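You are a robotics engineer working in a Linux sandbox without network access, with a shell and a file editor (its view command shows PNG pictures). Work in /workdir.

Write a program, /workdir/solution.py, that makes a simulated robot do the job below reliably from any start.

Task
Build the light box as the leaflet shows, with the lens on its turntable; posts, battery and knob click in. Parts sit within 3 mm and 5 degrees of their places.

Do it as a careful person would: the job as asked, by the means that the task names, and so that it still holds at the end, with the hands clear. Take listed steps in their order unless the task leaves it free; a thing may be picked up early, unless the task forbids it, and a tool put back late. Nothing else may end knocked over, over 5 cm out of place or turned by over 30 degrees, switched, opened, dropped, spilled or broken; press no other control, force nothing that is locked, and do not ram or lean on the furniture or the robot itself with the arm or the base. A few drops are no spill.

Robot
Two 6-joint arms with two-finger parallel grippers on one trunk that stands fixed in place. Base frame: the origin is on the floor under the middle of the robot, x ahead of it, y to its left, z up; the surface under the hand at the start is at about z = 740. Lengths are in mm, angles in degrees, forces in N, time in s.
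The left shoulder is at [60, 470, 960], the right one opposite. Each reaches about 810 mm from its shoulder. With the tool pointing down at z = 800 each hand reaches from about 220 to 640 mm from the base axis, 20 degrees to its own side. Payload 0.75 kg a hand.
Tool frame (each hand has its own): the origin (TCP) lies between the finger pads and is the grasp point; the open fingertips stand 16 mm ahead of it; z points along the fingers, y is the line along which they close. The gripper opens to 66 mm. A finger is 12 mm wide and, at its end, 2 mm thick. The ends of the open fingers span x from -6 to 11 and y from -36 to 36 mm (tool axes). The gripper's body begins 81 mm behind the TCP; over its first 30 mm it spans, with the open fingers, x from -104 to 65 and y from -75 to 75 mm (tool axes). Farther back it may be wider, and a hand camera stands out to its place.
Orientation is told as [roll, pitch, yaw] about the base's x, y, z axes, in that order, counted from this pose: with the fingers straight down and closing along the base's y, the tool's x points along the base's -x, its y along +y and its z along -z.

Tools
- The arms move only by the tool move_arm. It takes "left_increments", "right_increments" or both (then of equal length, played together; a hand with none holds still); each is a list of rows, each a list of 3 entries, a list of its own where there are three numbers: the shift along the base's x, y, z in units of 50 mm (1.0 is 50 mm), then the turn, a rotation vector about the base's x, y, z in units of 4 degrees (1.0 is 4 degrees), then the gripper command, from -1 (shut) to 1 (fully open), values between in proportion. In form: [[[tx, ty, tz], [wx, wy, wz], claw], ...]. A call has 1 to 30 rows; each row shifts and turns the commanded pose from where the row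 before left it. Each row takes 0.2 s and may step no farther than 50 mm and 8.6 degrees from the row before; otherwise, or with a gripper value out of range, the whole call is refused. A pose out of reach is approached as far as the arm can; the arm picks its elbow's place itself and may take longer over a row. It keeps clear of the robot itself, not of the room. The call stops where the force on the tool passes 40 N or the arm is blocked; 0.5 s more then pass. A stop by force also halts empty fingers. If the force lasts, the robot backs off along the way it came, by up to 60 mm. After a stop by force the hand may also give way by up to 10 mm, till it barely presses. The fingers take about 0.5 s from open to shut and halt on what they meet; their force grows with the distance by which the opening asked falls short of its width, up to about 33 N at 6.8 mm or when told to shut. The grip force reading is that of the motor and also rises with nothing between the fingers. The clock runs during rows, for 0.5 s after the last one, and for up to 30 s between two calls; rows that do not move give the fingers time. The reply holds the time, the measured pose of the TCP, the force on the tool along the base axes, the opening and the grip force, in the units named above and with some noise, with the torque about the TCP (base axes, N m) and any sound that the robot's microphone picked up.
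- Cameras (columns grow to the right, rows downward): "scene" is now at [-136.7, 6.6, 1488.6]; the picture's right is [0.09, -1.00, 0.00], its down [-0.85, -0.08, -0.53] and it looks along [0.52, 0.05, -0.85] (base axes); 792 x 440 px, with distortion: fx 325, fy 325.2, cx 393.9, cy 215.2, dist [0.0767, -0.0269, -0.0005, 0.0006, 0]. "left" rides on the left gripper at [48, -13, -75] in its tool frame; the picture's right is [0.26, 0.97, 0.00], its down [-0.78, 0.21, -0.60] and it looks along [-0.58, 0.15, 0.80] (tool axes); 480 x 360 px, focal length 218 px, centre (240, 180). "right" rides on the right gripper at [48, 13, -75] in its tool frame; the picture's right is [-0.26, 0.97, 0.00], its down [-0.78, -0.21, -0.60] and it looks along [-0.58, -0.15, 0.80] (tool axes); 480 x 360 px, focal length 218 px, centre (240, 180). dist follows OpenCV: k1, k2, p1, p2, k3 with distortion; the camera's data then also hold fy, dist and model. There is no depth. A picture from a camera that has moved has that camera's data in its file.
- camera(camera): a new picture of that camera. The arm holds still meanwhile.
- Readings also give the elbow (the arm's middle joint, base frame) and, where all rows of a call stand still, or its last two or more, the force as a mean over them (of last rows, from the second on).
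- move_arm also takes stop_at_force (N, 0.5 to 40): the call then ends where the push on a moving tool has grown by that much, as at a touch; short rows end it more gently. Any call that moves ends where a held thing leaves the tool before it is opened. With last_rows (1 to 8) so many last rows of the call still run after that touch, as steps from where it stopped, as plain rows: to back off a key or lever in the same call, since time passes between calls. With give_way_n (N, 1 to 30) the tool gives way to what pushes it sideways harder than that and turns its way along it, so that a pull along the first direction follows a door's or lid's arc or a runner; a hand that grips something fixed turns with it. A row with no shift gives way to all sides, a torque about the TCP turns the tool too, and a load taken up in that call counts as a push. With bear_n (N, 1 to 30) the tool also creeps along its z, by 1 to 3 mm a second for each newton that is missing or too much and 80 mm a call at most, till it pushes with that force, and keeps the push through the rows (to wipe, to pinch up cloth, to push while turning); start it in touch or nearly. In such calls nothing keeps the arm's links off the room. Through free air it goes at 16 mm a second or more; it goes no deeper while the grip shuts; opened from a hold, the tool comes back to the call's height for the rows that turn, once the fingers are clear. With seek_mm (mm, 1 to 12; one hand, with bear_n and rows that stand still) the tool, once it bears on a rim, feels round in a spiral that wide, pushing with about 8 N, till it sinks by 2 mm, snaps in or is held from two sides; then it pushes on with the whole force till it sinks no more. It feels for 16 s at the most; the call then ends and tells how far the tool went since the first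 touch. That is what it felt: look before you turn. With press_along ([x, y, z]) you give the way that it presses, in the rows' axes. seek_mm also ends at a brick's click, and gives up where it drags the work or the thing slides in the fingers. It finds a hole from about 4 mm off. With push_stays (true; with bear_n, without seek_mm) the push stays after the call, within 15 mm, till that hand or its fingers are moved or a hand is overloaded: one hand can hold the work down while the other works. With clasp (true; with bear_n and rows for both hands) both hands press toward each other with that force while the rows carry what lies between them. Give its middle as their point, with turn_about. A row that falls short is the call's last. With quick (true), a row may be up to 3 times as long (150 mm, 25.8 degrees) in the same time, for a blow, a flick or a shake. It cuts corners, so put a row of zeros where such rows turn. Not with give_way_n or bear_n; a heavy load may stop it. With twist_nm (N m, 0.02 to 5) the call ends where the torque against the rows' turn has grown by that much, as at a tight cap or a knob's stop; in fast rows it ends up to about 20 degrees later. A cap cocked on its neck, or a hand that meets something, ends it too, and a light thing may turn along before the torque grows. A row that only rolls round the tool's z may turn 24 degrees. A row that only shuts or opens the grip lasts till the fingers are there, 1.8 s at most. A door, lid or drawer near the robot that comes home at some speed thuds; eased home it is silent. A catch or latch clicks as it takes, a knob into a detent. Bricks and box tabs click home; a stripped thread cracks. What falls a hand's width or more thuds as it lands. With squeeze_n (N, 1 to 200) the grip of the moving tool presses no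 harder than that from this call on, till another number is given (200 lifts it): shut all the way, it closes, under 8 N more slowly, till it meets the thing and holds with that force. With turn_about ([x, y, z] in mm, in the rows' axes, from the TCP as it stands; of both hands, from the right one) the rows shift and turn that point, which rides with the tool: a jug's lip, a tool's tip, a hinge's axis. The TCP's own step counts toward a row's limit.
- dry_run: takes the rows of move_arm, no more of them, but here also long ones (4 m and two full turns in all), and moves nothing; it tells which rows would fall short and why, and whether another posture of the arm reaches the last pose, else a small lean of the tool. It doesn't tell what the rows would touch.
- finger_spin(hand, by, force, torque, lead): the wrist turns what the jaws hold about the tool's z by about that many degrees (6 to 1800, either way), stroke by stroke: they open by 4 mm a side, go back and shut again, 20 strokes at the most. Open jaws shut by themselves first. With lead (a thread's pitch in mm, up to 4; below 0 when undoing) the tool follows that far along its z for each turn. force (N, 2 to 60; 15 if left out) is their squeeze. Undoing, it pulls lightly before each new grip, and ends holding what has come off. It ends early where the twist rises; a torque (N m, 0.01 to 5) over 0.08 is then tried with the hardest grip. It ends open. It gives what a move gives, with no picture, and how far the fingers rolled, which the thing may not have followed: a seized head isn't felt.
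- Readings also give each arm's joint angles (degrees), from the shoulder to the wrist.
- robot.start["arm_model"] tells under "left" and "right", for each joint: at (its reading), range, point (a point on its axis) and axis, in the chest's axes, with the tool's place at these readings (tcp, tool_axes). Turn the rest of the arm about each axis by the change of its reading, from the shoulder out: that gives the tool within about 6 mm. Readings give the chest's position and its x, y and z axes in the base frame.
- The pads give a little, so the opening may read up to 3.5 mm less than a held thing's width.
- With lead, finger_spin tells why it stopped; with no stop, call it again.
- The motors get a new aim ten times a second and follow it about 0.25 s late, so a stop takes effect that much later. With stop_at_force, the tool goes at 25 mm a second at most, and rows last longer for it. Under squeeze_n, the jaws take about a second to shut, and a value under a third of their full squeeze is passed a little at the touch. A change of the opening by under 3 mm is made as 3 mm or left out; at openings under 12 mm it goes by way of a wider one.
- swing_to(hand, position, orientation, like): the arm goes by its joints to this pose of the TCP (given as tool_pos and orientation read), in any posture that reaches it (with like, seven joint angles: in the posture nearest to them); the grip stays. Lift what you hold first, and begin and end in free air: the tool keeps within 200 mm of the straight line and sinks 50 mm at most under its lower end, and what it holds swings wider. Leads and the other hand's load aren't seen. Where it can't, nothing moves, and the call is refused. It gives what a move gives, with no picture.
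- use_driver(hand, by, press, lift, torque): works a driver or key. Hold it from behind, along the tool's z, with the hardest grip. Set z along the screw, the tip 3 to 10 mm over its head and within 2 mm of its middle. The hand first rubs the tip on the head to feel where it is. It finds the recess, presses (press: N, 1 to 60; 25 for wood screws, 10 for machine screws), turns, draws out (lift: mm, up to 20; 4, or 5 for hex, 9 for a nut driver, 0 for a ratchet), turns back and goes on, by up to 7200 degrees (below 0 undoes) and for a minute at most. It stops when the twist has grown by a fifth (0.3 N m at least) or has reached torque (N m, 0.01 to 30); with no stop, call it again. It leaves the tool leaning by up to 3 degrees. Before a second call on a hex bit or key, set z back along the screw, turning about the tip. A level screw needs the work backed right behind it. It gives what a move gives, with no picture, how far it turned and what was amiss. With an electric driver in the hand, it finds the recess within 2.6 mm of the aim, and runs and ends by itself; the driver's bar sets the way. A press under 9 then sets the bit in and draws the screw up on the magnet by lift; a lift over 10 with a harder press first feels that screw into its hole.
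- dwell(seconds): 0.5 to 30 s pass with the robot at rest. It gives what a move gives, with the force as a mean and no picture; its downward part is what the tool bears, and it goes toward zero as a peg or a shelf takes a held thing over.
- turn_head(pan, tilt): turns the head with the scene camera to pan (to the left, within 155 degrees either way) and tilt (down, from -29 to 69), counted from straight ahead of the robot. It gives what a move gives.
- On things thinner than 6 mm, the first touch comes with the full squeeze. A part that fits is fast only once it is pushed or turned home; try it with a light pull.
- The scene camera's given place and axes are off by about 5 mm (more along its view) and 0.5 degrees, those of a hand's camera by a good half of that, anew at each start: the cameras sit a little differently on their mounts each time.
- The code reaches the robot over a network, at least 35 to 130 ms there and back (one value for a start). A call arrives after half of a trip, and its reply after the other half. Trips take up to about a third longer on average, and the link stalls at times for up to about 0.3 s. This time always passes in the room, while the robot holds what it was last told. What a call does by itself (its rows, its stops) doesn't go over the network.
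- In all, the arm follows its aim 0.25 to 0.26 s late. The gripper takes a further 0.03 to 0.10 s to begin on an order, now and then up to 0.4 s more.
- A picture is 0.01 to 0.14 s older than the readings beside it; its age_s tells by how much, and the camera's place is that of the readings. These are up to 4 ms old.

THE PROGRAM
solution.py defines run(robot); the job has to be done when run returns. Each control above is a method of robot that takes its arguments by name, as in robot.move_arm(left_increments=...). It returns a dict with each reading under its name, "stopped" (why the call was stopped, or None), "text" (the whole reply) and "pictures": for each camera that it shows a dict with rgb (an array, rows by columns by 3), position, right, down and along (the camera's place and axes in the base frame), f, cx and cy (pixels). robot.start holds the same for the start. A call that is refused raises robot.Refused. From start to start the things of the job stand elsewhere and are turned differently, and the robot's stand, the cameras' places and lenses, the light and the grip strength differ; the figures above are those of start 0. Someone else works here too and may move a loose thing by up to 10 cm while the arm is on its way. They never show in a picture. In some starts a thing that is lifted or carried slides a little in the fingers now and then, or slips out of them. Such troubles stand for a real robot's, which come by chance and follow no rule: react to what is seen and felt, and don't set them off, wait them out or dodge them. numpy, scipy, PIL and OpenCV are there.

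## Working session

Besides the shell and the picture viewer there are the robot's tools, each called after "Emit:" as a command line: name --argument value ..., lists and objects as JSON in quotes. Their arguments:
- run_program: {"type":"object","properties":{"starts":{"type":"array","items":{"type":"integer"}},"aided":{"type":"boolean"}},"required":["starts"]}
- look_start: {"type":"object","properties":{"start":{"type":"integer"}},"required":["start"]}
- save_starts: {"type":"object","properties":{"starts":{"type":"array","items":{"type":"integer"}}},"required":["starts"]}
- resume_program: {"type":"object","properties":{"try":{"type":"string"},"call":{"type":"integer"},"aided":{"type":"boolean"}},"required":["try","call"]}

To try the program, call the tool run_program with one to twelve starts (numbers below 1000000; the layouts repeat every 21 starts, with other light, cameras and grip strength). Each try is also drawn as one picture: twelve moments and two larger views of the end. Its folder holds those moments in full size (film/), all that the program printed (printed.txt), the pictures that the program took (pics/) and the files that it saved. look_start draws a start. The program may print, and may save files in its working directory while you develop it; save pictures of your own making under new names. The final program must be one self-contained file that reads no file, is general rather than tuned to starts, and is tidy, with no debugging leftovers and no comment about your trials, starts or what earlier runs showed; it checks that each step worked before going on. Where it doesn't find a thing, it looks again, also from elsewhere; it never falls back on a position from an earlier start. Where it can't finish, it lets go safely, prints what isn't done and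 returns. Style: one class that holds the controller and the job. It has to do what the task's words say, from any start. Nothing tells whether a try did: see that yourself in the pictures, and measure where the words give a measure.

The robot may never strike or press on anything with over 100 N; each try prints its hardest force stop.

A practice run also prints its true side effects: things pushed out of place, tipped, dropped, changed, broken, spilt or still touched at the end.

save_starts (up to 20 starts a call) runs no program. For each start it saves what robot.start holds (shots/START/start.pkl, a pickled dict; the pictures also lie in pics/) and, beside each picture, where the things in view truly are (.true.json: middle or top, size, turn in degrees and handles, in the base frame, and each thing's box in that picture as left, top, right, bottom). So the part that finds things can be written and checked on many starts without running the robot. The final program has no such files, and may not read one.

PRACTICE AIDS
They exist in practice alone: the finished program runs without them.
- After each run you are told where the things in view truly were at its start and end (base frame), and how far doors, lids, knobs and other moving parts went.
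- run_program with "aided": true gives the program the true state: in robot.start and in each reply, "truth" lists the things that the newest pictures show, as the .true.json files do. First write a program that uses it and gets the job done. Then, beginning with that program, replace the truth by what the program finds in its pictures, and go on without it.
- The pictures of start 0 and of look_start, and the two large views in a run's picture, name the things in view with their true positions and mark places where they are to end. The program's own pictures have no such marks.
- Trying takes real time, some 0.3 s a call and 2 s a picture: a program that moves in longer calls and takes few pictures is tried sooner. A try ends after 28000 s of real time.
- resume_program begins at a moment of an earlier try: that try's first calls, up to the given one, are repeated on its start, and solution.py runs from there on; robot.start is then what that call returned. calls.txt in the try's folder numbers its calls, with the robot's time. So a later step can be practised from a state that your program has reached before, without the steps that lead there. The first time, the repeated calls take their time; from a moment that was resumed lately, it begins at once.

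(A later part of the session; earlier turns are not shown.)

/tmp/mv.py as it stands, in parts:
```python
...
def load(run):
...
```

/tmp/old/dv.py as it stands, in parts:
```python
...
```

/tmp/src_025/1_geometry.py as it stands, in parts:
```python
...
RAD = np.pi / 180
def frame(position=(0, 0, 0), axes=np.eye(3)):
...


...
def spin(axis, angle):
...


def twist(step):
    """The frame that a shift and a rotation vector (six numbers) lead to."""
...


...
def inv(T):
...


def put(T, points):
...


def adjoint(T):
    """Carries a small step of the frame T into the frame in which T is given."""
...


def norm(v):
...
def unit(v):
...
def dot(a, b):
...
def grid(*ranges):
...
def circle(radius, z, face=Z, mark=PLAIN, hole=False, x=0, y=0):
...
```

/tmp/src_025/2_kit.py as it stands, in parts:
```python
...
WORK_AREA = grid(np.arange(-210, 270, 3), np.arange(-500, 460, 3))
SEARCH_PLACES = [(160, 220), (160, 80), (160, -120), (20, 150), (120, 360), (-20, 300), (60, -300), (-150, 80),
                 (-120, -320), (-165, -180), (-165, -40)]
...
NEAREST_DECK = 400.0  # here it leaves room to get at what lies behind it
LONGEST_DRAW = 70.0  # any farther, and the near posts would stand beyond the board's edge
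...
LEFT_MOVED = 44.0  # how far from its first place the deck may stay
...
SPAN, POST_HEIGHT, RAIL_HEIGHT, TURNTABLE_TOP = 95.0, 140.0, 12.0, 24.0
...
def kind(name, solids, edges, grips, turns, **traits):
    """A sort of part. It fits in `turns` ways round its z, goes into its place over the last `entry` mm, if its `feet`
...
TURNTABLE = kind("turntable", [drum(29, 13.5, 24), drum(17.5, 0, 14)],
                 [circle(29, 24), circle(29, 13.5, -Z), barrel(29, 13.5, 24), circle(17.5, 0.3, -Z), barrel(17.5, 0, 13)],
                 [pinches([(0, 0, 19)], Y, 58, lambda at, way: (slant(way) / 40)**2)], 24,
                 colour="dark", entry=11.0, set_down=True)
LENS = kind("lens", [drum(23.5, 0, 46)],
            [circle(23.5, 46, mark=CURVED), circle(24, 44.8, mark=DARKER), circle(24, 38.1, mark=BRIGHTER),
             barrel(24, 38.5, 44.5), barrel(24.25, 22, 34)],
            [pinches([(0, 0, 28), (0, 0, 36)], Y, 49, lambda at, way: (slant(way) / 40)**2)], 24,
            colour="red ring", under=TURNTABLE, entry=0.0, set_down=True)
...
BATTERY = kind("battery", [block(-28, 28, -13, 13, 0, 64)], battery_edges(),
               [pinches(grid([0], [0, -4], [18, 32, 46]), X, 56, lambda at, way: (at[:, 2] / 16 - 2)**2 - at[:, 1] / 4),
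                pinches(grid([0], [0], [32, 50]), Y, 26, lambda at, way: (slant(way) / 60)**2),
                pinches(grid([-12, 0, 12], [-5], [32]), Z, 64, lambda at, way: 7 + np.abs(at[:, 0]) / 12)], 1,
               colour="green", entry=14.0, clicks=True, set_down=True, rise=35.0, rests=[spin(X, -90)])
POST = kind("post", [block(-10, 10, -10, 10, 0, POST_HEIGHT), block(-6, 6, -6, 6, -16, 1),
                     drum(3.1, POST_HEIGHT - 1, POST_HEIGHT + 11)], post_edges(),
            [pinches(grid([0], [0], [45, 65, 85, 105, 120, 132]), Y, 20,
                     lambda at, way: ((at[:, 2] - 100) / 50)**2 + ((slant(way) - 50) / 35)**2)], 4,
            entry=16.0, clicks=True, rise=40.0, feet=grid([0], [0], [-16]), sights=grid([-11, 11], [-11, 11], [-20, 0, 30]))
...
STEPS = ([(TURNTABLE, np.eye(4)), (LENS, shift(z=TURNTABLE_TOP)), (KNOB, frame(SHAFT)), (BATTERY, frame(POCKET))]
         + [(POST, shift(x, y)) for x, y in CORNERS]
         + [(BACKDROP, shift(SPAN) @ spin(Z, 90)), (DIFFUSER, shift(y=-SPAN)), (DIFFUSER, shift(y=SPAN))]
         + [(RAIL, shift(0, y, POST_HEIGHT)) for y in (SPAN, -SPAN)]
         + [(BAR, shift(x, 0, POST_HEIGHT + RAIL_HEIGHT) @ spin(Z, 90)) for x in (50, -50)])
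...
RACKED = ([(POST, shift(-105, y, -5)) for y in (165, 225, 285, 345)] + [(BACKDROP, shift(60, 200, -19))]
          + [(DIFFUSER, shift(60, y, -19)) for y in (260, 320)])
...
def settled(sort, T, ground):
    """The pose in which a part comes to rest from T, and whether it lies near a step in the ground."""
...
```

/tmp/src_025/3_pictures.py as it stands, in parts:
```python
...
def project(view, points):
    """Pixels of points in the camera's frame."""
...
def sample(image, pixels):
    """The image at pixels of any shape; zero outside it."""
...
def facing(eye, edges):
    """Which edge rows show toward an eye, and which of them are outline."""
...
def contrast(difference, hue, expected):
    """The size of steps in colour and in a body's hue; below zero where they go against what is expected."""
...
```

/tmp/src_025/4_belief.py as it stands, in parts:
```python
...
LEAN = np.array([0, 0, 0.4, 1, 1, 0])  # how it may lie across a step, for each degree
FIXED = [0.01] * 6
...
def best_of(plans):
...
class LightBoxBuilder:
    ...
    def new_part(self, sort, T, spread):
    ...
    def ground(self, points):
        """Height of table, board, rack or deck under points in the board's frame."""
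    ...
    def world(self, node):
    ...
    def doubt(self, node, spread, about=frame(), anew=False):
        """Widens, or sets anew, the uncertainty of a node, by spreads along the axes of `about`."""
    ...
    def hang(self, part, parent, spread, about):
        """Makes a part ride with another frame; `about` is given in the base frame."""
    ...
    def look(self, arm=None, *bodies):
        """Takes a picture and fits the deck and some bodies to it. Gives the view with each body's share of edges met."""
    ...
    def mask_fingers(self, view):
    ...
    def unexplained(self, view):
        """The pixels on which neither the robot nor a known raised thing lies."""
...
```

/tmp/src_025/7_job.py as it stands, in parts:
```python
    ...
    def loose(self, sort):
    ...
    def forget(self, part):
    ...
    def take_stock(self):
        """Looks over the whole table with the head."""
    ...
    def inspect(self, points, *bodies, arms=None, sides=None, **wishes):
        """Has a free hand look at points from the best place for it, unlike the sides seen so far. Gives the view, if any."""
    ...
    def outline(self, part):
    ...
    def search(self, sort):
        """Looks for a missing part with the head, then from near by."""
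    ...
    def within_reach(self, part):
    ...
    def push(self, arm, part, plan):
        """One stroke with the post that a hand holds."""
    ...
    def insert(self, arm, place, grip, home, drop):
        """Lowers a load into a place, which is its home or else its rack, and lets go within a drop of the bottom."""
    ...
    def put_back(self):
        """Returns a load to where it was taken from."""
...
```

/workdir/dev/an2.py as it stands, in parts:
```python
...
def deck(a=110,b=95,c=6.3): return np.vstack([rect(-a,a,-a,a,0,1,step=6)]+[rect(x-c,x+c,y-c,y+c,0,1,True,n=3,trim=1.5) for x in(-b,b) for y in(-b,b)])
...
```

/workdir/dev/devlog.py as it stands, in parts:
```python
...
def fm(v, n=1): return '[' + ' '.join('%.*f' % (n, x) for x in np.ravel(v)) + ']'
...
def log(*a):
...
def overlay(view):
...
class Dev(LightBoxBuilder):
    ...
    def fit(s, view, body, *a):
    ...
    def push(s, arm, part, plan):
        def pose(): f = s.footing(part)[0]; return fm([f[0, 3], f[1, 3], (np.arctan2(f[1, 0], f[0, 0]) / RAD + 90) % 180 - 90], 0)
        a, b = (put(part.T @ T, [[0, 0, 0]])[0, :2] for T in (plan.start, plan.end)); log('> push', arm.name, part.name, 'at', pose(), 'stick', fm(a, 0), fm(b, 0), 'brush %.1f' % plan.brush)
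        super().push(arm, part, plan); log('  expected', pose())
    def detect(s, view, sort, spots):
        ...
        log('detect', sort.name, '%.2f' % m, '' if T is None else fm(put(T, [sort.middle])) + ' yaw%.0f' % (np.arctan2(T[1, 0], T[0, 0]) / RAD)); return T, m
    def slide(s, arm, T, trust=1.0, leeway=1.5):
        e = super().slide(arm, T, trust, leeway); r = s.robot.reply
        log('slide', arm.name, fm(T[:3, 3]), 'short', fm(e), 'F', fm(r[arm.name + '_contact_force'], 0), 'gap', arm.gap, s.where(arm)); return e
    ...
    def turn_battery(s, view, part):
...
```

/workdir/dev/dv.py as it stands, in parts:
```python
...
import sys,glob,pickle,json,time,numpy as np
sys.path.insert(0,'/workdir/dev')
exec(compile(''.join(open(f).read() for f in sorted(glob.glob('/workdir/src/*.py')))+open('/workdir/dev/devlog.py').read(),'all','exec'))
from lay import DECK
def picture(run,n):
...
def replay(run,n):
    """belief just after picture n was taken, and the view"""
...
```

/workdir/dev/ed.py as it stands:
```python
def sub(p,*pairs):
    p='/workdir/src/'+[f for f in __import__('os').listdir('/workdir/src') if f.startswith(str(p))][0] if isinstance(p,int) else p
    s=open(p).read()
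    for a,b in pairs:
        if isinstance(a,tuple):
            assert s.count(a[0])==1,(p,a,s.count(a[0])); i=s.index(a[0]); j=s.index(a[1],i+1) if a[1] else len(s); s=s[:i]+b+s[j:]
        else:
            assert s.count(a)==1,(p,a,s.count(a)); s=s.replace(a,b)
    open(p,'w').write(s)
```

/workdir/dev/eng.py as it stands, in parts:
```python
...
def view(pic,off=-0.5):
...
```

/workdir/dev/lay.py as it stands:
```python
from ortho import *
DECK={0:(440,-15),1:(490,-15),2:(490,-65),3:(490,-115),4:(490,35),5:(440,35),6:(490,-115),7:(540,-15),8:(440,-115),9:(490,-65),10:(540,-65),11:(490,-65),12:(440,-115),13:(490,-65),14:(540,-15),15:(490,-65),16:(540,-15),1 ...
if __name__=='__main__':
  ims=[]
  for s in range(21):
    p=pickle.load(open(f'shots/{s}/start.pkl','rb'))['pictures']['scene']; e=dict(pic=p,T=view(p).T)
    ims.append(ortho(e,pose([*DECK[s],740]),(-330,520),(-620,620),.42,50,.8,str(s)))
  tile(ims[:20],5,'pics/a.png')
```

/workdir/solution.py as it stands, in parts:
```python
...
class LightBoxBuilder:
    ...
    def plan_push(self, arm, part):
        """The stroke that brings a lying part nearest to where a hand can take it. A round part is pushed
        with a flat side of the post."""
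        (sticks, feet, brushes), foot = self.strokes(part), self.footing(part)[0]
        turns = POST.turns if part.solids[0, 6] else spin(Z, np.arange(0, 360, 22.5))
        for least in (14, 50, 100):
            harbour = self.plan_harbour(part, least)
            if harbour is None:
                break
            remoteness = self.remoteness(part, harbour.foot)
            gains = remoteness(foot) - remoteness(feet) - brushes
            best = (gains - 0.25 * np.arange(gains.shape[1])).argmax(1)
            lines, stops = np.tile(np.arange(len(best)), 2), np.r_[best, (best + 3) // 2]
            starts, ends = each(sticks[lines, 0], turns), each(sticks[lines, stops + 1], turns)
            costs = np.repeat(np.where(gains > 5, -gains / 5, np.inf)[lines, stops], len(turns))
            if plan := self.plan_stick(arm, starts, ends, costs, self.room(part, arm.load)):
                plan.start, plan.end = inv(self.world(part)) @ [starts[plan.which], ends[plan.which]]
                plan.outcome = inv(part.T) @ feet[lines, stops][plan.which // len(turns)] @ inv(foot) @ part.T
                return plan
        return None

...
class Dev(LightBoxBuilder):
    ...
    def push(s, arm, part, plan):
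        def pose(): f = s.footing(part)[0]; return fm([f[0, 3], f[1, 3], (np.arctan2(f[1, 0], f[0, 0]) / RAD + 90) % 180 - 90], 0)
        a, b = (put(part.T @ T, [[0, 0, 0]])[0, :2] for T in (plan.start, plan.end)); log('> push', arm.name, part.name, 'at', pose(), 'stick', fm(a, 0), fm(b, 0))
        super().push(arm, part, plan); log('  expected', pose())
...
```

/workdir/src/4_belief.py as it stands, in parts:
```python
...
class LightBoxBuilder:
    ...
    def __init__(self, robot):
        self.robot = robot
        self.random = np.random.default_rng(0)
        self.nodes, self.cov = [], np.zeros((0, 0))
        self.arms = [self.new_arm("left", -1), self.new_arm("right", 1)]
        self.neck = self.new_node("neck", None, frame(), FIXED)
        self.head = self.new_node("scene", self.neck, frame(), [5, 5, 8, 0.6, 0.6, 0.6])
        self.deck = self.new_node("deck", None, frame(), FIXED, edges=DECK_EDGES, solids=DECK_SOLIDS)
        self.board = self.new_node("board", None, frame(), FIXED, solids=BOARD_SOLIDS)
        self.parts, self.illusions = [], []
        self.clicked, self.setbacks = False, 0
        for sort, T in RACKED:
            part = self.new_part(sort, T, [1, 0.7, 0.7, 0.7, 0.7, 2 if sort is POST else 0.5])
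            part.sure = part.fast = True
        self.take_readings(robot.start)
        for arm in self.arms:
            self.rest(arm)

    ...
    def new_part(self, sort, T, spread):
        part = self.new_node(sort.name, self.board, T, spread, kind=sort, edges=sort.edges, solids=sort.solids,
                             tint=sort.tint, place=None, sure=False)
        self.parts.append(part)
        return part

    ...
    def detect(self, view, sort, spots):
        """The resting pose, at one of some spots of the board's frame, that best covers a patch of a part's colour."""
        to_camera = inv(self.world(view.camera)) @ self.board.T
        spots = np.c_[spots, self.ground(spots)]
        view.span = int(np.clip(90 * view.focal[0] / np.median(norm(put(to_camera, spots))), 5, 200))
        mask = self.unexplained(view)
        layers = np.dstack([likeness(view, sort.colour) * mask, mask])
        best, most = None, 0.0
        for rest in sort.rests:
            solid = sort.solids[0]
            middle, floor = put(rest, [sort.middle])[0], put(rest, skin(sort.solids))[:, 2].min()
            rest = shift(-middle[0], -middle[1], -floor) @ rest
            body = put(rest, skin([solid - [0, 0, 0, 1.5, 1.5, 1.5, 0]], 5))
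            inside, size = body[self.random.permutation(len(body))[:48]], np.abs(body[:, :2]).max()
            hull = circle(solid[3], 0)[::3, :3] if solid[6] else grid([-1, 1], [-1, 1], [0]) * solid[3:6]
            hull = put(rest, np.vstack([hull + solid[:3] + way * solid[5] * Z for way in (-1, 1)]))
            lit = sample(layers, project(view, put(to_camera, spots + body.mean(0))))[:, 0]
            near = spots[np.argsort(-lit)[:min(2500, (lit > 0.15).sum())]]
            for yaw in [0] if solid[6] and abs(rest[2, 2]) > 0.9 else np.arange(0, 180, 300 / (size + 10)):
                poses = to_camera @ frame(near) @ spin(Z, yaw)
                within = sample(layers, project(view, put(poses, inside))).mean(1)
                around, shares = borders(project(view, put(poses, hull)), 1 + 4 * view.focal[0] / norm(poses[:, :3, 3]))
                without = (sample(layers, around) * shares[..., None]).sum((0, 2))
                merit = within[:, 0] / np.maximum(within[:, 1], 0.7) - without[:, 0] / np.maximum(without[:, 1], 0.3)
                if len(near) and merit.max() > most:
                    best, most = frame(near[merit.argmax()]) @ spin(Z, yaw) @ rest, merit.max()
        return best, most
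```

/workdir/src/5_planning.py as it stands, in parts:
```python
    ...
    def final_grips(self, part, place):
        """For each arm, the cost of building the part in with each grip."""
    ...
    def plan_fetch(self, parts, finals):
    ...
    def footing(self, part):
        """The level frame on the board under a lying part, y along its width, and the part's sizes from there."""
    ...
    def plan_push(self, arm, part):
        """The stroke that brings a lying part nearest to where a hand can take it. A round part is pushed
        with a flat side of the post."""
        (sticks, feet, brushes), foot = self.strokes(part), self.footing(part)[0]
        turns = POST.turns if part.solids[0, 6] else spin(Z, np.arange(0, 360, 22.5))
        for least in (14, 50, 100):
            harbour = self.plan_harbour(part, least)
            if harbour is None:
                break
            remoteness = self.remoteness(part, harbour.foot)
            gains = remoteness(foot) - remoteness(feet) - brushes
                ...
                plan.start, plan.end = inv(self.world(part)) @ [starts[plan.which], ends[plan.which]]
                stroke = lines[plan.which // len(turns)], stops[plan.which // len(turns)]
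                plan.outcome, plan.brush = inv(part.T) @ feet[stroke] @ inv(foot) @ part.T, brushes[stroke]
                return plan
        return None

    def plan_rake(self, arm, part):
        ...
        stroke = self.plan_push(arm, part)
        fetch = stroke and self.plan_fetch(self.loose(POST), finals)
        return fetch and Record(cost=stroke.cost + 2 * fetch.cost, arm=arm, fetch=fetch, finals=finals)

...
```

```bash
cd /workdir/dev; python3 - <<'E'
from ed import sub
sub(5,("""                stroke = lines[plan.which // len(turns)], stops[plan.which // len(turns)]
                plan.outcome, plan.brush = inv(part.T) @ feet[stroke] @ inv(foot) @ part.T, brushes[stroke]
""","""                plan.outcome = inv(part.T) @ feet[lines, stops][plan.which // len(turns)] @ inv(foot) @ part.T
"""),
("self.plan_fetch(self.loose(POST), finals)","self.plan_fetch([post for post in self.loose(POST) if post.racked], finals)"))
sub('/workdir/dev/devlog.py',("'stick', fm(a, 0), fm(b, 0), 'brush %.1f' % plan.brush)","'stick', fm(a, 0), fm(b, 0))"),
("    def slide(s, arm","""    def detect_post(s, view, spots):
        T, m = super().detect_post(view, spots)
        log('detect post %.2f' % m, '' if T is None else fm(put(T, [POST.middle])) + ' axis' + fm(T[:3, 2], 2)); return T, m
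    def slide(s, arm"""))
sub(4,("""            part = self.new_part(sort, T, [1, 0.7, 0.7, 0.7, 0.7, 2 if sort is POST else 0.5])
            part.sure = part.fast = True
""","""            part = self.new_part(sort, T, [1, 0.7, 0.7, 0.7, 0.7, 2 if sort is POST else 0.5])
            part.sure = part.fast = part.racked = True
"""),
("tint=sort.tint, place=None, sure=False)","tint=sort.tint, place=None, sure=False, racked=False)"),
("self.parts, self.illusions = [], []","self.parts, self.illusions, self.released = [], [], {}"),
("""                    best, most = frame(near[merit.argmax()]) @ spin(Z, yaw) @ rest, merit.max()
        return best, most
""","""                    best, most = frame(near[merit.argmax()]) @ spin(Z, yaw) @ rest, merit.max()
        return best, most

    def fallen(self, spots, yaw):
        \"\"\"The poses in which a post lies on the ground, or across its steps, with its middle over some spots.\"\"\"
        along = np.arange(-75.0, 76, 10)
        heights = self.ground(spots[:, None] + along[:, None] * spin(Z, yaw)[:2, 0]) - 5 * (np.abs(along) > 70)
        slopes = (heights[:, None, 8:] - heights[:, :8, None]) / (along[8:] - along[:8, None])
        middles = (heights[:, None, 8:] - slopes * along[8:]).reshape(len(spots), -1)
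        tilts = np.arctan(slopes.reshape(len(spots), -1)[np.arange(len(spots)), middles.argmax(1)]) / RAD
        return frame(np.c_[spots, middles.max(1) + 10]) @ spin(Z, yaw) @ spin(Y, 90 - tilts) @ frame(-POST.middle)

    def detect_post(self, view, spots):
        \"\"\"The fallen pose, at one of some spots, that best explains a dark groove between bright flanks with a dark foot.\"\"\"
        to_camera = inv(self.world(view.camera)) @ self.board.T
        shade, mask = np.log(view.image.mean(2) + 20), self.unexplained(view)
        grooves = cv2.blur(mask * np.minimum(cv2.morphologyEx(shade, cv2.MORPH_BLACKHAT, np.ones((13, 13))), 0.4), (21, 21))
        lit = sample(grooves, project(view, put(to_camera, np.c_[spots, self.ground(spots) + 25])))
        spots, layers = spots[np.argsort(-lit)[:3000]], np.dstack([shade, mask])
        marks = grid([-10], [-6.5, 0, 6.5], np.r_[np.linspace(8, 132, 12), -32, 168, -8])
        marks[29, 0] = -6
        best, most = None, 0.0
        for yaw in np.arange(0, 360, 2):
            poses = self.fallen(spots, yaw)
            left, middle, right = sample(layers, project(view, put(to_camera @ poses, marks))).reshape(-1, 3, 15, 2).swapaxes(0, 1)
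            flanks = np.minimum(left, right)
            depth = np.clip((flanks - middle)[..., 0] / 0.4, -0.5, 1) * flanks[..., 1]
            foot = np.clip(flanks[:, :3, 0].mean(1) - middle[:, 14, 0], -1, 1) * (middle[:, 14, 0] > 0)
            merit = 0.8 * depth[:, :12].mean(1) - 0.2 * np.maximum(depth[:, 12:14], 0).sum(1) + 0.2 * foot
            if merit.max() > most:
                best, most = poses[merit.argmax()], merit.max()
        return best, most
"""))
E
cat > /tmp/dp.py <<'E'
import sys; sys.path.insert(0,'/workdir/dev')
from dv import *
run=sys.argv[1]
for n in map(int,sys.argv[2:]):
    try: b,view=replay(run,n)
    except Exception as e: continue
    if not view.arm: continue
    b.mask_fingers(view); b.fit(view,b.deck,0.55)
    for p in b.loose(POST):
        if not p.sure: b.forget(p)
    c=b.world(view.camera); c=inv(b.board.T)@c; ray=c[:3,:3]@unit([0,-.2,1]); at=c[:3,3]-ray*(c[2,3]+10)/ray[2]
    t=time.time(); print(n,'looks at',fm(at,0),'from',fm(c[:3,3],0),end=' ')
    T,m=b.detect_post(view,WORK_AREA[norm(WORK_AREA-at[:2])<220])
    if m>0.3:
        p=b.new_part(POST,T,FIXED); p.lean=3; b.doubt(p,[3,3,1,1,1,2]+p.lean*LEAN,inv(T)@frame(put(T,[POST.middle])[0]),anew=True)
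        b.fit(view,p,0.55); print('    ->',fm(put(p.T,[POST.middle])),fm(p.T[:3,2],2),'%.1fs'%(time.time()-t))
        cv2.imwrite(f'/tmp/dp{n}.jpg',overlay(view))
E
OMP_NUM_THREADS=1 python3 /tmp/dp.py 025_start128 223 225 227 $(seq 492 518) 2>&1 | grep -v "fit .* deck" | sed -E 's/sd\[[^]]*\]//' | cut -c1-170
```

```text
223 looks at [-101 302 -10] from [-103 40 141] detect post 0.75 [-18.0 127.0 2.3] axis[0.70 -0.68 0.21]
fit right post n117 met0.53 REJECT chi4 [5.5 4.1 2.7 1.6 -3.9 5.2]  
    -> [-18.0 127.0 2.3] [0.70 -0.68 0.21] 6.8s
225 looks at [21 161 -10] from [-230 161 138] detect post 0.94 [-39.0 136.0 8.2] axis[0.81 -0.59 0.03]
fit right post n179 met0.66 BOLD(0.44) chi18 [7.2 18.4 12.9 -1.6 -0.3 -9.1]  
    -> [-16.6 144.8 1.8] [0.83 -0.56 0.04] 6.4s
227 looks at [-47 224 -10] from [-177 91 174] detect post 0.70 [-15.0 124.0 3.9] axis[0.70 -0.67 0.24]
fit right post n117 met0.83 BOLD(0.34) chi8 [-3.3 12.1 -6.0 -3.5 2.8 -7.3]  
    -> [-8.1 139.7 2.1] [0.75 -0.64 0.19] 6.3s
497 looks at [166 219 -10] from [92 238 266] detect post 0.64 [6.0 124.0 3.9] axis[0.74 -0.62 0.24]
fit left post n114 met0.78 chi7 [-1.6 -0.4 0.1 -0.3 0.6 -9.8]  
    -> [5.8 123.9 4.7] [0.75 -0.62 0.23] 4.8s
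499 looks at [159 77 -10] from [33 151 241] detect post 0.46 [-39.0 112.0 -12.0] axis[-1.00 0.00 0.00]
fit left post n110 met0.18 REJECT chi1 [-1.8 0.4 1.1 -0.9 1.0 -1.2]  
    -> [-39.0 112.0 -12.0] [-1.00 0.00 0.00] 4.9s
501 looks at [157 -123 -10] from [59 -182 105] detect post 0.69 [204.0 46.0 -20.0] axis[-0.00 -1.00 0.00]
fit right post n154 met0.34 REJECT chi1 [-0.7 2.0 -1.1 1.4 -0.3 -0.2]  
    -> [204.0 46.0 -20.0] [-0.00 -1.00 0.00] 5.4s
504 looks at [16 152 -10] from [-97 183 105] detect post 0.61 [234.0 127.0 -14.8] axis[-0.99 0.14 0.08]
fit left post n32 met0.56 chi9 [9.9 0.1 -0.8 -0.3 -10.4 -1.2]  
    -> [236.1 126.0 -12.4] [-0.96 0.13 0.26] 5.9s
506 looks at [116 362 -10] from [17 420 109] detect post 0.45 [267.0 274.0 -18.6] axis[-0.90 0.44 0.02]
fit left post n98 met0.47 REJECT chi19 [5.3 8.1 -2.1 1.1 -9.8 2.6]  
    -> [267.0 274.0 -18.6] [-0.90 0.44 0.02] 5.7s
508 looks at [-18 300 -10] from [-124 361 112] detect post 0.66 [-51.0 178.0 -3.0] axis[-0.61 0.78 0.14]
fit left post n152 met0.48 REJECT chi8 [-0.0 -0.7 -2.9 -0.1 -0.9 9.8]  
    -> [-51.0 178.0 -3.0] [-0.61 0.78 0.14] 6.5s
510 looks at [59 -302 -10] from [-24 -386 108] detect post 0.25 [39.0 -164.0 5.9] axis[-0.69 0.67 0.27]
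512 looks at [-148 77 -10] from [-172 160 138] detect post 0.72 [-84.0 112.0 -12.0] axis[-1.00 -0.03 0.00]
fit left post n180 met0.30 REJECT chi6 [0.5 -3.4 -2.0 -0.4 1.2 -8.1]  
    -> [-84.0 112.0 -12.0] [-1.00 -0.03 0.00] 6.6s
514 looks at [-120 -320 -10] from [-150 -436 108] detect post 0.61 [-42.0 -404.0 -20.0] axis[1.00 -0.03 0.00]
fit right post n144 met0.62 chi16 [-2.1 9.2 0.7 -1.7 -0.8 0.9]  
    -> [-41.1 -393.4 -16.9] [1.00 -0.01 0.01] 6.7s
516 looks at [-164 -186 -10] from [-164 -300 104] detect post 0.32 [-141.0 -143.0 -12.0] axis[-1.00 -0.03 0.00]
fit right post n173 met0.18 REJECT chi0 [0.8 -1.3 1.4 -0.7 -0.2 0.5]  
    -> [-141.0 -143.0 -12.0] [-1.00 -0.03 0.00] 6.7s
518 looks at [-167 -40 -10] from [-198 76 112] detect post 0.60 [-150.0 -47.0 -12.0] axis[-0.00 -1.00 0.00]
fit left post n147 met0.46 REJECT chi8 [4.4 -0.3 -0.4 1.8 -5.3 -8.0]  
    -> [-150.0 -47.0 -12.0] [-0.00 -1.00 0.00] 6.7s
```

```bash
cd /workdir; python3 sheet.py /tmp/a.png 0.45 3 /tmp/dp{223,225,227,497,499,504,508,512,514}.jpg
```

```text
(no output)
```

View /tmp/a.png

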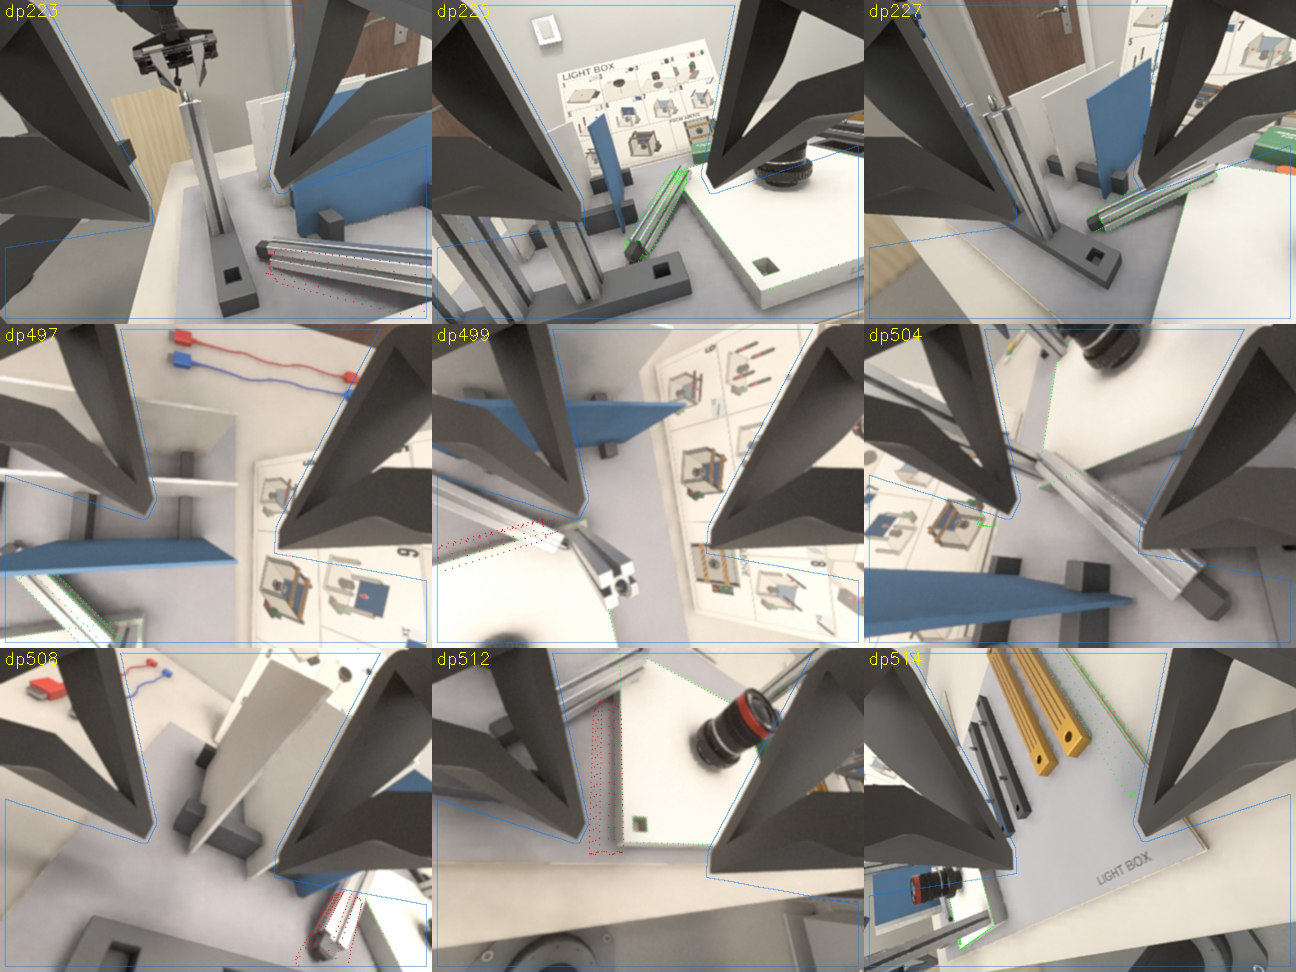

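```bash
cd /workdir/dev; python3 - <<'E'
from ed import sub
sub(3,("""def search_edges(view, T, edges, tint, cov, random):""","""def agreement(view, poses, edges, across, expected, blur):
    \"\"\"How well the edge rows of a body at each of some like poses lie on steps in the picture.\"\"\"
    image, pixels = cv2.GaussianBlur(view.layers, (0, 0), blur), project(view, put(poses, edges[:, :3]))
    step = sample(image, pixels + blur * across) - sample(image, pixels - blur * across)
    step = contrast(step[..., :3], step[..., 3], expected)
    return (step / (np.abs(step) + 15) * sample(view.free, pixels)).mean(1)


def search_edges(view, T, edges, tint, cov, random):"""),
(("        blur = np.clip(spread * scale / 5, 1, 4)\n","        count = 2500"),"        blur = np.clip(spread * scale / 5, 1, 4)\n"),
(("        pixels = project(view, put(T @ twist(tries @ root.T), edges[:, :3]))\n","        best, scale = tries"),
"        merit = agreement(view, T @ twist(tries @ root.T), edges, across, expected, blur) - 0.003 * dot(tries, tries)\n"))
sub(4,(("    def detect_post(self, view, spots):",None),'''    def detect_post(self, view, spots):
        """The fallen pose, with the foot on a dark patch at one of some spots, in which a post's edges best meet the view's."""
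        to_camera = inv(self.world(view.camera)) @ self.board.T
        view = Record(**{**vars(view), "free": self.unexplained(view), "layers": np.dstack([view.image, 0 * view.free])})
        shade = np.dstack([np.log(view.image.mean(2) + 20), view.free])
        feet = frame(np.c_[spots, self.ground(spots) + 10])
        inner, outer = (sample(shade, project(view, put(to_camera @ feet, circle(radius, 0)[::2, :3]))) for radius in (4, 15))
        darkness = (np.percentile(outer[..., 0], 25, axis=1) - inner[..., 0].max(1)) * (inner[..., 1].min(1) > 0.99)
        best, most = None, 0.0
        for _ in range(4):
            foot, dark = spots[darkness.argmax()], darkness.max()
            darkness[norm(spots - foot) < 20] = 0
            for yaw in np.arange(0, 360, 2) if dark > 0.05 else []:
                poses = self.fallen(foot + put(spin(Z, yaw), grid(np.arange(69, 88, 3), np.arange(-8, 9, 2), [0]))[:, :2], yaw)
                T = to_camera @ poses[len(poses) // 2]
                edges = POST.edges[facing(inv(T)[:3, 3], POST.edges)[0]]
                merit = agreement(view, to_camera @ poses, edges, *marks(view, T, edges, None)[1:], 1)
                if merit.max() > most:
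                    best, most = poses[merit.argmax()], merit.max()
            print("foot", foot, round(dark, 2), round(most, 2), end='; ')
        return best, most
'''))
E
sed -i 's/if m>0.3:/if m>0.15:/' /tmp/dp.py; OMP_NUM_THREADS=1 python3 /tmp/dp.py 025_start128 223 225 227 $(seq 492 518) 2>&1 | grep -v "fit .* deck" | sed -E 's/sd\[[^]]*\]//; s/looks at.*from \[[^]]*\]//; s/ +/ /g' | cut -c1-230
```

```text
223 foot [-69. 190.] 0.76 0.34; foot [ -3. 124.] 0.52 0.34; foot [-21. 136.] 0.25 0.34; foot [ 27. 148.] 0.09 0.34; detect post 0.34 [-7.2 159.0 -12.0] axis[0.87 -0.50 0.00]
fit right post n134 met0.69 chi10 [0.7 -1.4 7.6 0.5 -0.8 -7.3] 
 -> [-2.0 154.0 -11.8] [0.86 -0.51 0.01] 4.8s
225 foot [-138. 94.] 0.6 0.21; foot [ 0. 115.] 0.45 0.26; foot [-63. 190.] 0.23 0.48; foot [-75. 109.] 0.14 0.48; detect post 0.48 [3.0 133.3 1.0] axis[0.73 -0.66 0.20]
fit right post n180 met0.76 chi8 [-2.0 -2.8 -4.3 -2.6 2.2 -8.6] 
 -> [0.1 136.1 -0.7] [0.76 -0.63 0.16] 4.9s
227 foot [-69. 184.] 0.76 0.35; foot [ 6. 115.] 0.6 0.35; foot [27. 94.] 0.07 0.35; foot [-207. 358.] 0.03 0.35; detect post 0.35 [-6.4 141.9 -0.1] axis[0.75 -0.63 0.18]
fit right post n118 met0.82 chi5 [-1.1 -1.5 0.3 -0.4 1.0 -8.3] 
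 -> [-6.9 140.9 -0.1] [0.76 -0.63 0.16] 3.7s
497 foot [261. 88.] 0.64 0.26; foot [-24. 109.] 0.56 0.26; foot [ -9. 154.] 0.33 0.26; foot [255. 238.] 0.27 0.26; detect post 0.26 [248.0 158.8 -20.0] axis[-0.21 0.98 0.00]
fit left post n182 met0.29 REJECT chi1 [-1.3 0.7 -2.6 0.3 0.5 -3.1] 
 -> [248.0 158.8 -20.0] [-0.21 0.98 0.00] 3.3s
499 foot [267. 97.] 0.53 0.28; foot [ -9. 112.] 0.36 0.28; foot [ 42. 112.] 0.19 0.28; foot [ 24. 127.] 0.16 0.28; detect post 0.28 [254.9 19.8 -20.0] axis[-0.10 -0.99 0.00]
fit left post n175 met0.27 REJECT chi2 [3.4 -0.0 -1.7 0.1 -3.1 -3.2] 
 -> [254.9 19.8 -20.0] [-0.10 -0.99 0.00] 3.9s
501 foot [ 240. -101.] 0.21 0.27; foot [213. -17.] 0.08 0.27; foot [213. -56.] 0.07 0.3; foot [216. 64.] 0.07 0.3; detect post 0.30 [202.4 18.7 -18.6] axis[-0.03 1.00 0.02]
fit right post n169 met0.39 REJECT chi1 [0.2 0.8 0.7 -0.0 -1.1 -1.9] 
 -> [202.4 18.7 -18.6] [-0.03 1.00 0.02] 4.7s
504 foot [-69. 193.] 0.51 0.21; foot [ 0. 109.] 0.36 0.21; foot [192. 136.] 0.19 0.27; foot [213. 133.] 0.17 0.34; detect post 0.34 [300.4 131.9 -20.0] axis[0.99 -0.10 0.00]
fit left post n76 met0.37 REJECT chi13 [-18.9 2.0 0.3 0.7 12.7 -2.5] 
 -> [300.4 131.9 -20.0] [0.99 -0.10 0.00] 3.9s
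506 foot [255. 319.] 0.23 0.25; foot [222. 301.] 0.07 0.28; foot [ 60. 400.] 0.06 0.28; foot [267. 265.] 0.05 0.39; detect post 0.39 [344.8 225.9 -20.0] axis[0.88 -0.47 0.00]
fit left post n40 met0.27 REJECT chi0 [-0.1 1.2 0.0 0.3 0.1 1.0] 
 -> [344.8 225.9 -20.0] [0.88 -0.47 0.00] 4.9s
508 foot [-69. 202.] 0.55 0.24; foot [-36. 181.] 0.13 0.24; foot [-69. 391.] 0.13 0.24; foot [-39. 121.] 0.12 0.24; detect post 0.24 [-16.7 147.7 -1.0] axis[0.76 -0.63 0.17]
fit left post n99 met0.74 chi14 [-1.0 -0.8 5.9 2.0 0.6 -10.2] 
 -> [-14.5 141.8 0.6] [0.73 -0.66 0.16] 4.3s
510 foot [ 69. -122.] 0.03 0.0; foot [ 246. -365.] 0.0 0.0; foot [ 252. -341.] 0.0 0.0; foot [ 222. -317.] 0.0 0.0; detect post 0.00 
512 foot [-132. 94.] 0.61 0.2; foot [ 6. 112.] 0.34 0.25; foot [-63. 109.] 0.13 0.25; foot [-87. 109.] 0.11 0.25; detect post 0.25 [-77.8 105.1 10.0] axis[-1.00 -0.03 0.00]
fit left post n179 met0.40 REJECT chi4 [-4.6 -2.8 -0.0 -1.5 3.5 -6.7] 
 -> [-77.8 105.1 10.0] [-1.00 -0.03 0.00] 4.7s
514 foot [-132. -131.] 0.12 0.23; foot [ -99. -131.] 0.04 0.23; foot [-207. -356.] 0.04 0.23; foot [-150. -221.] 0.01 0.23; detect post 0.23 [-131.6 -62.0 10.0] axis[0.03 1.00 0.00]
fit right post n110 met0.52 REJECT chi5 [-5.0 -1.1 1.1 -3.2 2.4 -1.2] 
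 -> [-131.6 -62.0 10.0] [0.03 1.00 0.00] 1.3s
516 foot [-132. -125.] 0.1 0.11; foot [-207. -263.] 0.09 0.2; foot [-105. -125.] 0.05 0.2; foot [-207. -62.] 0.05 0.2; detect post 0.20 [-213.0 -194.0 -20.0] axis[0.00 1.00 0.00]
fit right post n135 met0.42 REJECT chi20 [-3.6 -2.0 -3.6 -0.2 2.6 16.8] 
 -> [-213.0 -194.0 -20.0] [0.00 1.00 0.00] 3.5s
518 foot [-210. -173.] 0.09 0.26; foot [-147. -83.] 0.08 0.26; foot [-147. 1.] 0.07 0.26; foot [-147. -47.] 0.06 0.26; detect post 0.26 [-214.0 -89.0 -20.0] axis[0.00 1.00 0.00]
fit left post n131 met0.40 REJECT chi0 [-0.2 0.2 -0.1 0.0 0.1 2.4] 
 -> [-214.0 -89.0 -20.0] [0.00 1.00 0.00] 4.8s
```

```bash
cd /workdir/dev; python3 - <<'E'
from ed import sub
sub(4,(("    def detect_post(self, view, spots):",None),'''    def detect_post(self, view, spots):
        """The pose of a fallen post near some spots. Its foot shows as a dark patch, round which its edges are tried."""
        to_camera = inv(self.world(view.camera)) @ self.board.T
        spots = WORK_AREA[(norm(WORK_AREA - spots.mean(0)) < 220) & (WORK_AREA[:, 0] < 200)]
        shade = np.dstack([np.log(view.image.mean(2) + 20), self.unexplained(view)])
        feet = to_camera @ frame(np.c_[spots, self.ground(spots) + 10])
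        inner, outer = (sample(shade, project(view, put(feet, circle(radius, 0)[::2, :3]))) for radius in (4, 15))
        darkness = (np.percentile(outer[..., 0], 25, axis=1) - inner[..., 0].max(1)) * (inner[..., 1].min(1) > 0.99)
        view.layers, carry = np.dstack([view.image, 0 * view.free]), adjoint(frame(POST.middle)) * TOPPLED
        best, most = None, 0.0
        for _ in range(5):
            if darkness.max() < 0.12:
                break
            foot, choices = spots[darkness.argmax()], []
            darkness[norm(spots - foot) < 20] = 0
            for yaw in np.arange(0, 360, 2):
                poses = self.fallen(foot + put(spin(Z, yaw), grid(np.arange(69, 88, 3), np.arange(-8, 9, 2), [0]))[:, :2], yaw)
                T = to_camera @ poses[len(poses) // 2]
                edges = POST.edges[facing(inv(T)[:3, 3], POST.edges)[0]]
                merit = agreement(view, to_camera @ poses, edges, *marks(view, T, edges, None)[1:], 1)
                choices.append(Record(cost=-merit.max(), T=poses[merit.argmax()]))
            T = best_of(choices).T
            match = self.match(view, POST, to_camera @ T, carry @ carry.T)
            if match.count > 60 and match.met - 0.25 > most:
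                best, most = T @ twist(match.step), match.met - 0.25
        return best, most
'''),
("FIXED = [0.01] * 6\n","TOPPLED = np.array([3, 3, 4, 3, 3, 8])  # how well a fallen post is known from one view\nFIXED = [0.01] * 6\n"))
sub(7,(("    def spot(self, view","    def take_stock"),'''    def missing(self, sort):
        return sum(other is sort for other, _ in STEPS) - sum(part.kind is sort for part in self.parts)

    def spot(self, view, sort, spots=WORK_AREA, least=0.3):
        """Adds a part of a sort where a view shows one."""
        spots = spots[sum((norm(spots - place) < 30 for other, place in self.illusions if other is sort), 0 * spots[:, 0]) < 2]
        if sort.grooved or not len(spots):
            return None
        T, merit = self.detect_post(view, spots) if sort is POST else self.detect(view, sort, spots)
        if merit < least:
            return None
        if sort is POST:
            part = self.new_part(sort, T, FIXED)
            self.doubt(part, TOPPLED, frame(sort.middle))
            return part
        T, uneven = settled(sort, T, self.ground)
        part = self.new_part(sort, T, FIXED)
        part.lean = uneven * 7 * min(1, 40 / part.solids[0, 3:5].max())
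        spread = [7, 7, 0.4, 0.3, 0.3, 12] if sort is BATTERY else [4, 4, 0.4, 0.3, 0.3, 8 if len(sort.turns) < 9 else 0.1]
        self.doubt(part, spread + (len(sort.turns) < 9) * part.lean * LEAN, inv(T) @ frame(put(T, [sort.middle])[0]), anew=True)
        return part

'''),
("            for _ in range(sum(other is sort for other, _ in STEPS) - sum(part.kind is sort for part in self.parts)):\n","            for _ in range(self.missing(sort)):\n"),
("        sides = [] if sides is None else sides\n        for _ in range(3):","        sides = [] if sides is None else sides\n        for _ in range(3 if len(points) else 0):"),
(("    def search(self, sort):","    # ------------------------------------------------------------ handling"),'''    def search(self, sort):
        """Looks for a missing part with the head, then from near by, first of all where it was let go. Tells whether it was found."""
        places, sides = SEARCH_PLACES[::-1 if sort is TURNTABLE or sort is LENS else 1], []
        if sort.name in self.released:
            last = self.released[sort.name]
            places = [last] * 3 + sorted(places, key=lambda place: norm(place - last))
        if sort.colour:
            self.take_stock()
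        for place in [] if sort.grooved else places:
            if not self.missing(sort):
                break
            patch = grid(*[np.linspace(-1, 1, 5) * (100 if sort is POST else 60)] * 2, [0]) + np.r_[place, 0]
            patch[:, 2] = self.ground(patch) + 10
            if view := self.inspect(put(self.board.T, patch), sides=sides if place is places[0] else [], nearest=220 if sort is POST else 170):
                self.spot(view, sort, WORK_AREA[norm(WORK_AREA - place) < 220])
        if not self.missing(sort):
            return True
        self.illusions = []
        for other, T in RACKED:
            if other is sort and all(norm((part.T - T)[:3, 3]) > 20 for part in self.loose(sort)):
                part = self.new_part(sort, T, [3, 3, 3, 2, 2, 4])
                part.racked, part.lean = True, 8
        return False

    def examine(self, part):
        """Measures a loose part from near by, from up to three sides, or gives it up as lost."""
        sort, sides, glimpsed = part.kind, [], False
        was = put(inv(self.board.T) @ self.world(part), [sort.middle])[0, :2]
        for least in (0.6, 0.55, 0.5):
            view = self.inspect(self.outline(part), sides=sides, nearest=110 + part.solids[0, 3:6].max() / 2)
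            if view is None:
                break
            part.sure = (part.parent is self.deck or not sort.colour) and self.fit(view, part, least) > 0
            if not (part.sure or part.racked):
                self.forget(part)
                found = self.spot(view, sort, was + grid(*[np.arange(-24, 25, 1.5)] * 2), 0.5) if sort.colour else None
                glimpsed |= found is not None
                found = found or self.spot(view, sort, was + grid(*[np.arange(-120, 121, 3)] * 2), 0.4)
                if found is None:
                    continue
                part = found
                if sort is BATTERY:
                    self.turn_battery(view, part)
                part.sure = self.fit(view, part, least) > 0
            if part.sure:
                self.parts += [] if any(part is other for other in self.parts) else [part]
                return
        self.forget(part)
        self.illusions += [(sort, was)] * (1 if glimpsed else 2)

    def find(self, sort):
        """Makes sure of the loose parts of a sort."""
        for _ in range(5):
            found = not self.missing(sort) or self.search(sort)
            for part in self.loose(sort):
                if not part.sure:
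                    self.examine(part)
            if not (found and self.missing(sort)):
                break
        if not self.loose(sort):
            raise RuntimeError(f"the {sort.name} is not to be found")

'''),
("        seen = self.look(arm, part).met[0] or self.setbacks > 1\n","        seen = self.look(arm, part).met[0] > part.kind.convincing or self.setbacks > 1\n"),
("""        self.hang(part, base, spread, frame(self.world(part)[:3, 3]))
""","""        self.hang(part, base, spread, frame(self.world(part)[:3, 3]))
        self.released[part.name] = put(inv(self.board.T) @ self.world(part), [part.kind.middle])[0, :2]
"""),
("""        for _ in range(16):
            plan = self.plan_push(arm, part)
            if plan is None:
                break
            self.push(arm, part, plan)
            self.examine(part)
""","""        jammed = False
        for _ in range(16):
            plan = None if jammed else self.plan_push(arm, part)
            if plan is None:
                break
            start = self.footing(part)[0]
            self.push(arm, part, plan)
            meant = norm((self.footing(part)[0] - start)[:2, 3])
            self.examine(part)
"""),
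("""            if self.within_reach(part):
                break
        self.put_back()
""","""            if self.within_reach(part):
                break
            jammed = norm((self.footing(part)[0] - start)[:2, 3]) < meant / 3 - 3 and self.way_of_deck(NEAREST_DECK)[0] < -20
        self.put_back()
        if jammed:
            part.sure = False
            self.draw_deck(NEAREST_DECK)
"""),
("""    def draw_deck(self, x):
        \"\"\"Draws the deck toward a nearer place by the turntable, which sits on its pin.\"\"\"
        def way():
            return (self.board.T - self.deck.T)[:3, 3] * [1, 1, 0] - draw * X

        draw = np.clip(self.board.T[0, 3] - x, 0, LONGEST_DRAW)
        draw = draw if draw > 60 else min(draw, LEFT_MOVED - 6)
        if way()[0] > -20:
""","""    def way_of_deck(self, x):
        \"\"\"How far the deck may still be drawn toward a nearer place.\"\"\"
        draw = np.clip(self.board.T[0, 3] - x, 0, LONGEST_DRAW)
        return (self.board.T - self.deck.T)[:3, 3] * [1, 1, 0] - (draw if draw > 60 else min(draw, LEFT_MOVED - 6)) * X

    def draw_deck(self, x):
        \"\"\"Draws the deck toward a nearer place by the turntable, which sits on its pin.\"\"\"
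        def way():
            return self.way_of_deck(x)

        if way()[0] > -20:
"""),
("""            if arm and arm.load.kind.colour:
                self.set_down""","""            if arm and not arm.load.racked:
                self.set_down"""),
("""                parts = [part for part in parts if norm((self.world(part) - self.deck.T @ place)[:2, 3]) < 25] or parts
                if plan := self.plan_fetch(parts, self.final_grips(parts[0], place)):
""","""                parts = [part for part in parts if norm((self.world(part) - self.deck.T @ place)[:2, 3]) < 25] or parts
                finals = self.final_grips(parts[0], place)
                strays, racked = ([part for part in parts if part.racked == flag] for flag in (False, True))
                if plan := self.plan_fetch(strays, finals) or self.plan_fetch(racked, finals):
"""))
sub(2,("play=2.0, shove=12,","play=2.0, shove=12, convincing=0,"),
("feet=grid([-SPAN, SPAN], [0], [0]), play=2.4,","feet=grid([-SPAN, SPAN], [0], [0]), play=2.4, convincing=0.66,"),
("bears a `shove` where it sticks, and lies about in one of its `rests`.","bears a `shove` where it sticks, and lies about in one of its `rests`. Unless a `convincing` share of\n    its edges is met, it may have been moved along its length."))
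E
sed -i 's/if m>0.15:/if m>0.3:/; s/p.lean=3; b.doubt(p,.*anew=True)/b.doubt(p,TOPPLED,frame(POST.middle))/' /tmp/dp.py; OMP_NUM_THREADS=1 python3 /tmp/dp.py 025_start128 223 225 227 $(seq 492 518) 2>&1 | grep -v "fit .* deck" | sed -E 's/sd\[[^]]*\]//; s/looks at.*from \[[^]]*\]//; s/ +/ /g' | cut -c1-230 | tr '\n' '|' | sed 's/|\([0-9]\)/\n\1/g'; sed -n '/def shove/,/def way_of/p' ../src/7_job.py
```

```text
223 detect post 0.37 [-2.6 153.9 -14.8] axis[0.82 -0.56 0.07]|fit right post n134 met0.73 chi3 [1.4 3.2 -0.1 4.3 -1.8 -0.3] | -> [-3.9 153.0 -13.4] [0.79 -0.60 0.13] 3.6s
225 detect post 0.56 [-4.5 139.2 -0.9] axis[0.74 -0.65 0.20]|fit right post n180 met0.81 chi0 [-1.1 -1.2 -0.7 -0.3 0.3 -0.1] | -> [-5.5 139.3 -0.3] [0.74 -0.65 0.19] 6.1s
227 detect post 0.56 [-6.8 140.9 -0.4] axis[0.76 -0.63 0.17]|fit right post n118 met0.82 chi0 [-0.1 -0.2 0.0 -0.0 0.0 -0.2] | -> [-6.9 140.8 -0.3] [0.76 -0.63 0.17] 2.3s
497 detect post 0.38 [-29.4 154.0 -4.9] axis[-0.74 0.64 -0.19]|fit left post n132 met0.60 chi0 [-1.0 -0.3 0.2 -0.2 0.8 0.0] | -> [-29.6 154.2 -4.9] [-0.74 0.63 -0.21] 5.3s
499 detect post 0.00 
501 detect post 0.00 
504 detect post 0.53 [-8.7 140.7 -2.5] axis[0.72 -0.65 0.23]|fit left post n150 met0.78 chi0 [0.5 0.2 0.0 0.1 -0.2 -0.0] | -> [-8.6 140.7 -2.7] [0.72 -0.66 0.23] 3.2s
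506 detect post 0.00 
508 detect post 0.50 [-14.2 141.5 0.8] axis[0.74 -0.66 0.17]|fit left post n96 met0.80 chi1 [0.9 -0.5 3.9 -0.4 -0.6 -0.2] | -> [-11.5 138.9 1.3] [0.74 -0.65 0.18] 2.4s
510 detect post 0.00 
512 detect post 0.00 
514 detect post 0.00 
516 detect post 0.00 
518 detect post 0.00 |    def shove(self, arm, way, force):
        """Goes along a way with a force. Gives how far the hand got on the level."""
        start = self.world(arm.tool)
        with suppress(InterruptedError):
            self.follow(arm, self.straight(arm, frame(way) @ self.aimed(arm)), 0, force)
        arm.aim = arm.read
        return (self.world(arm.tool) - start)[:3, 3] * [1, 1, 0]

    def way_of_deck(self, x):
```

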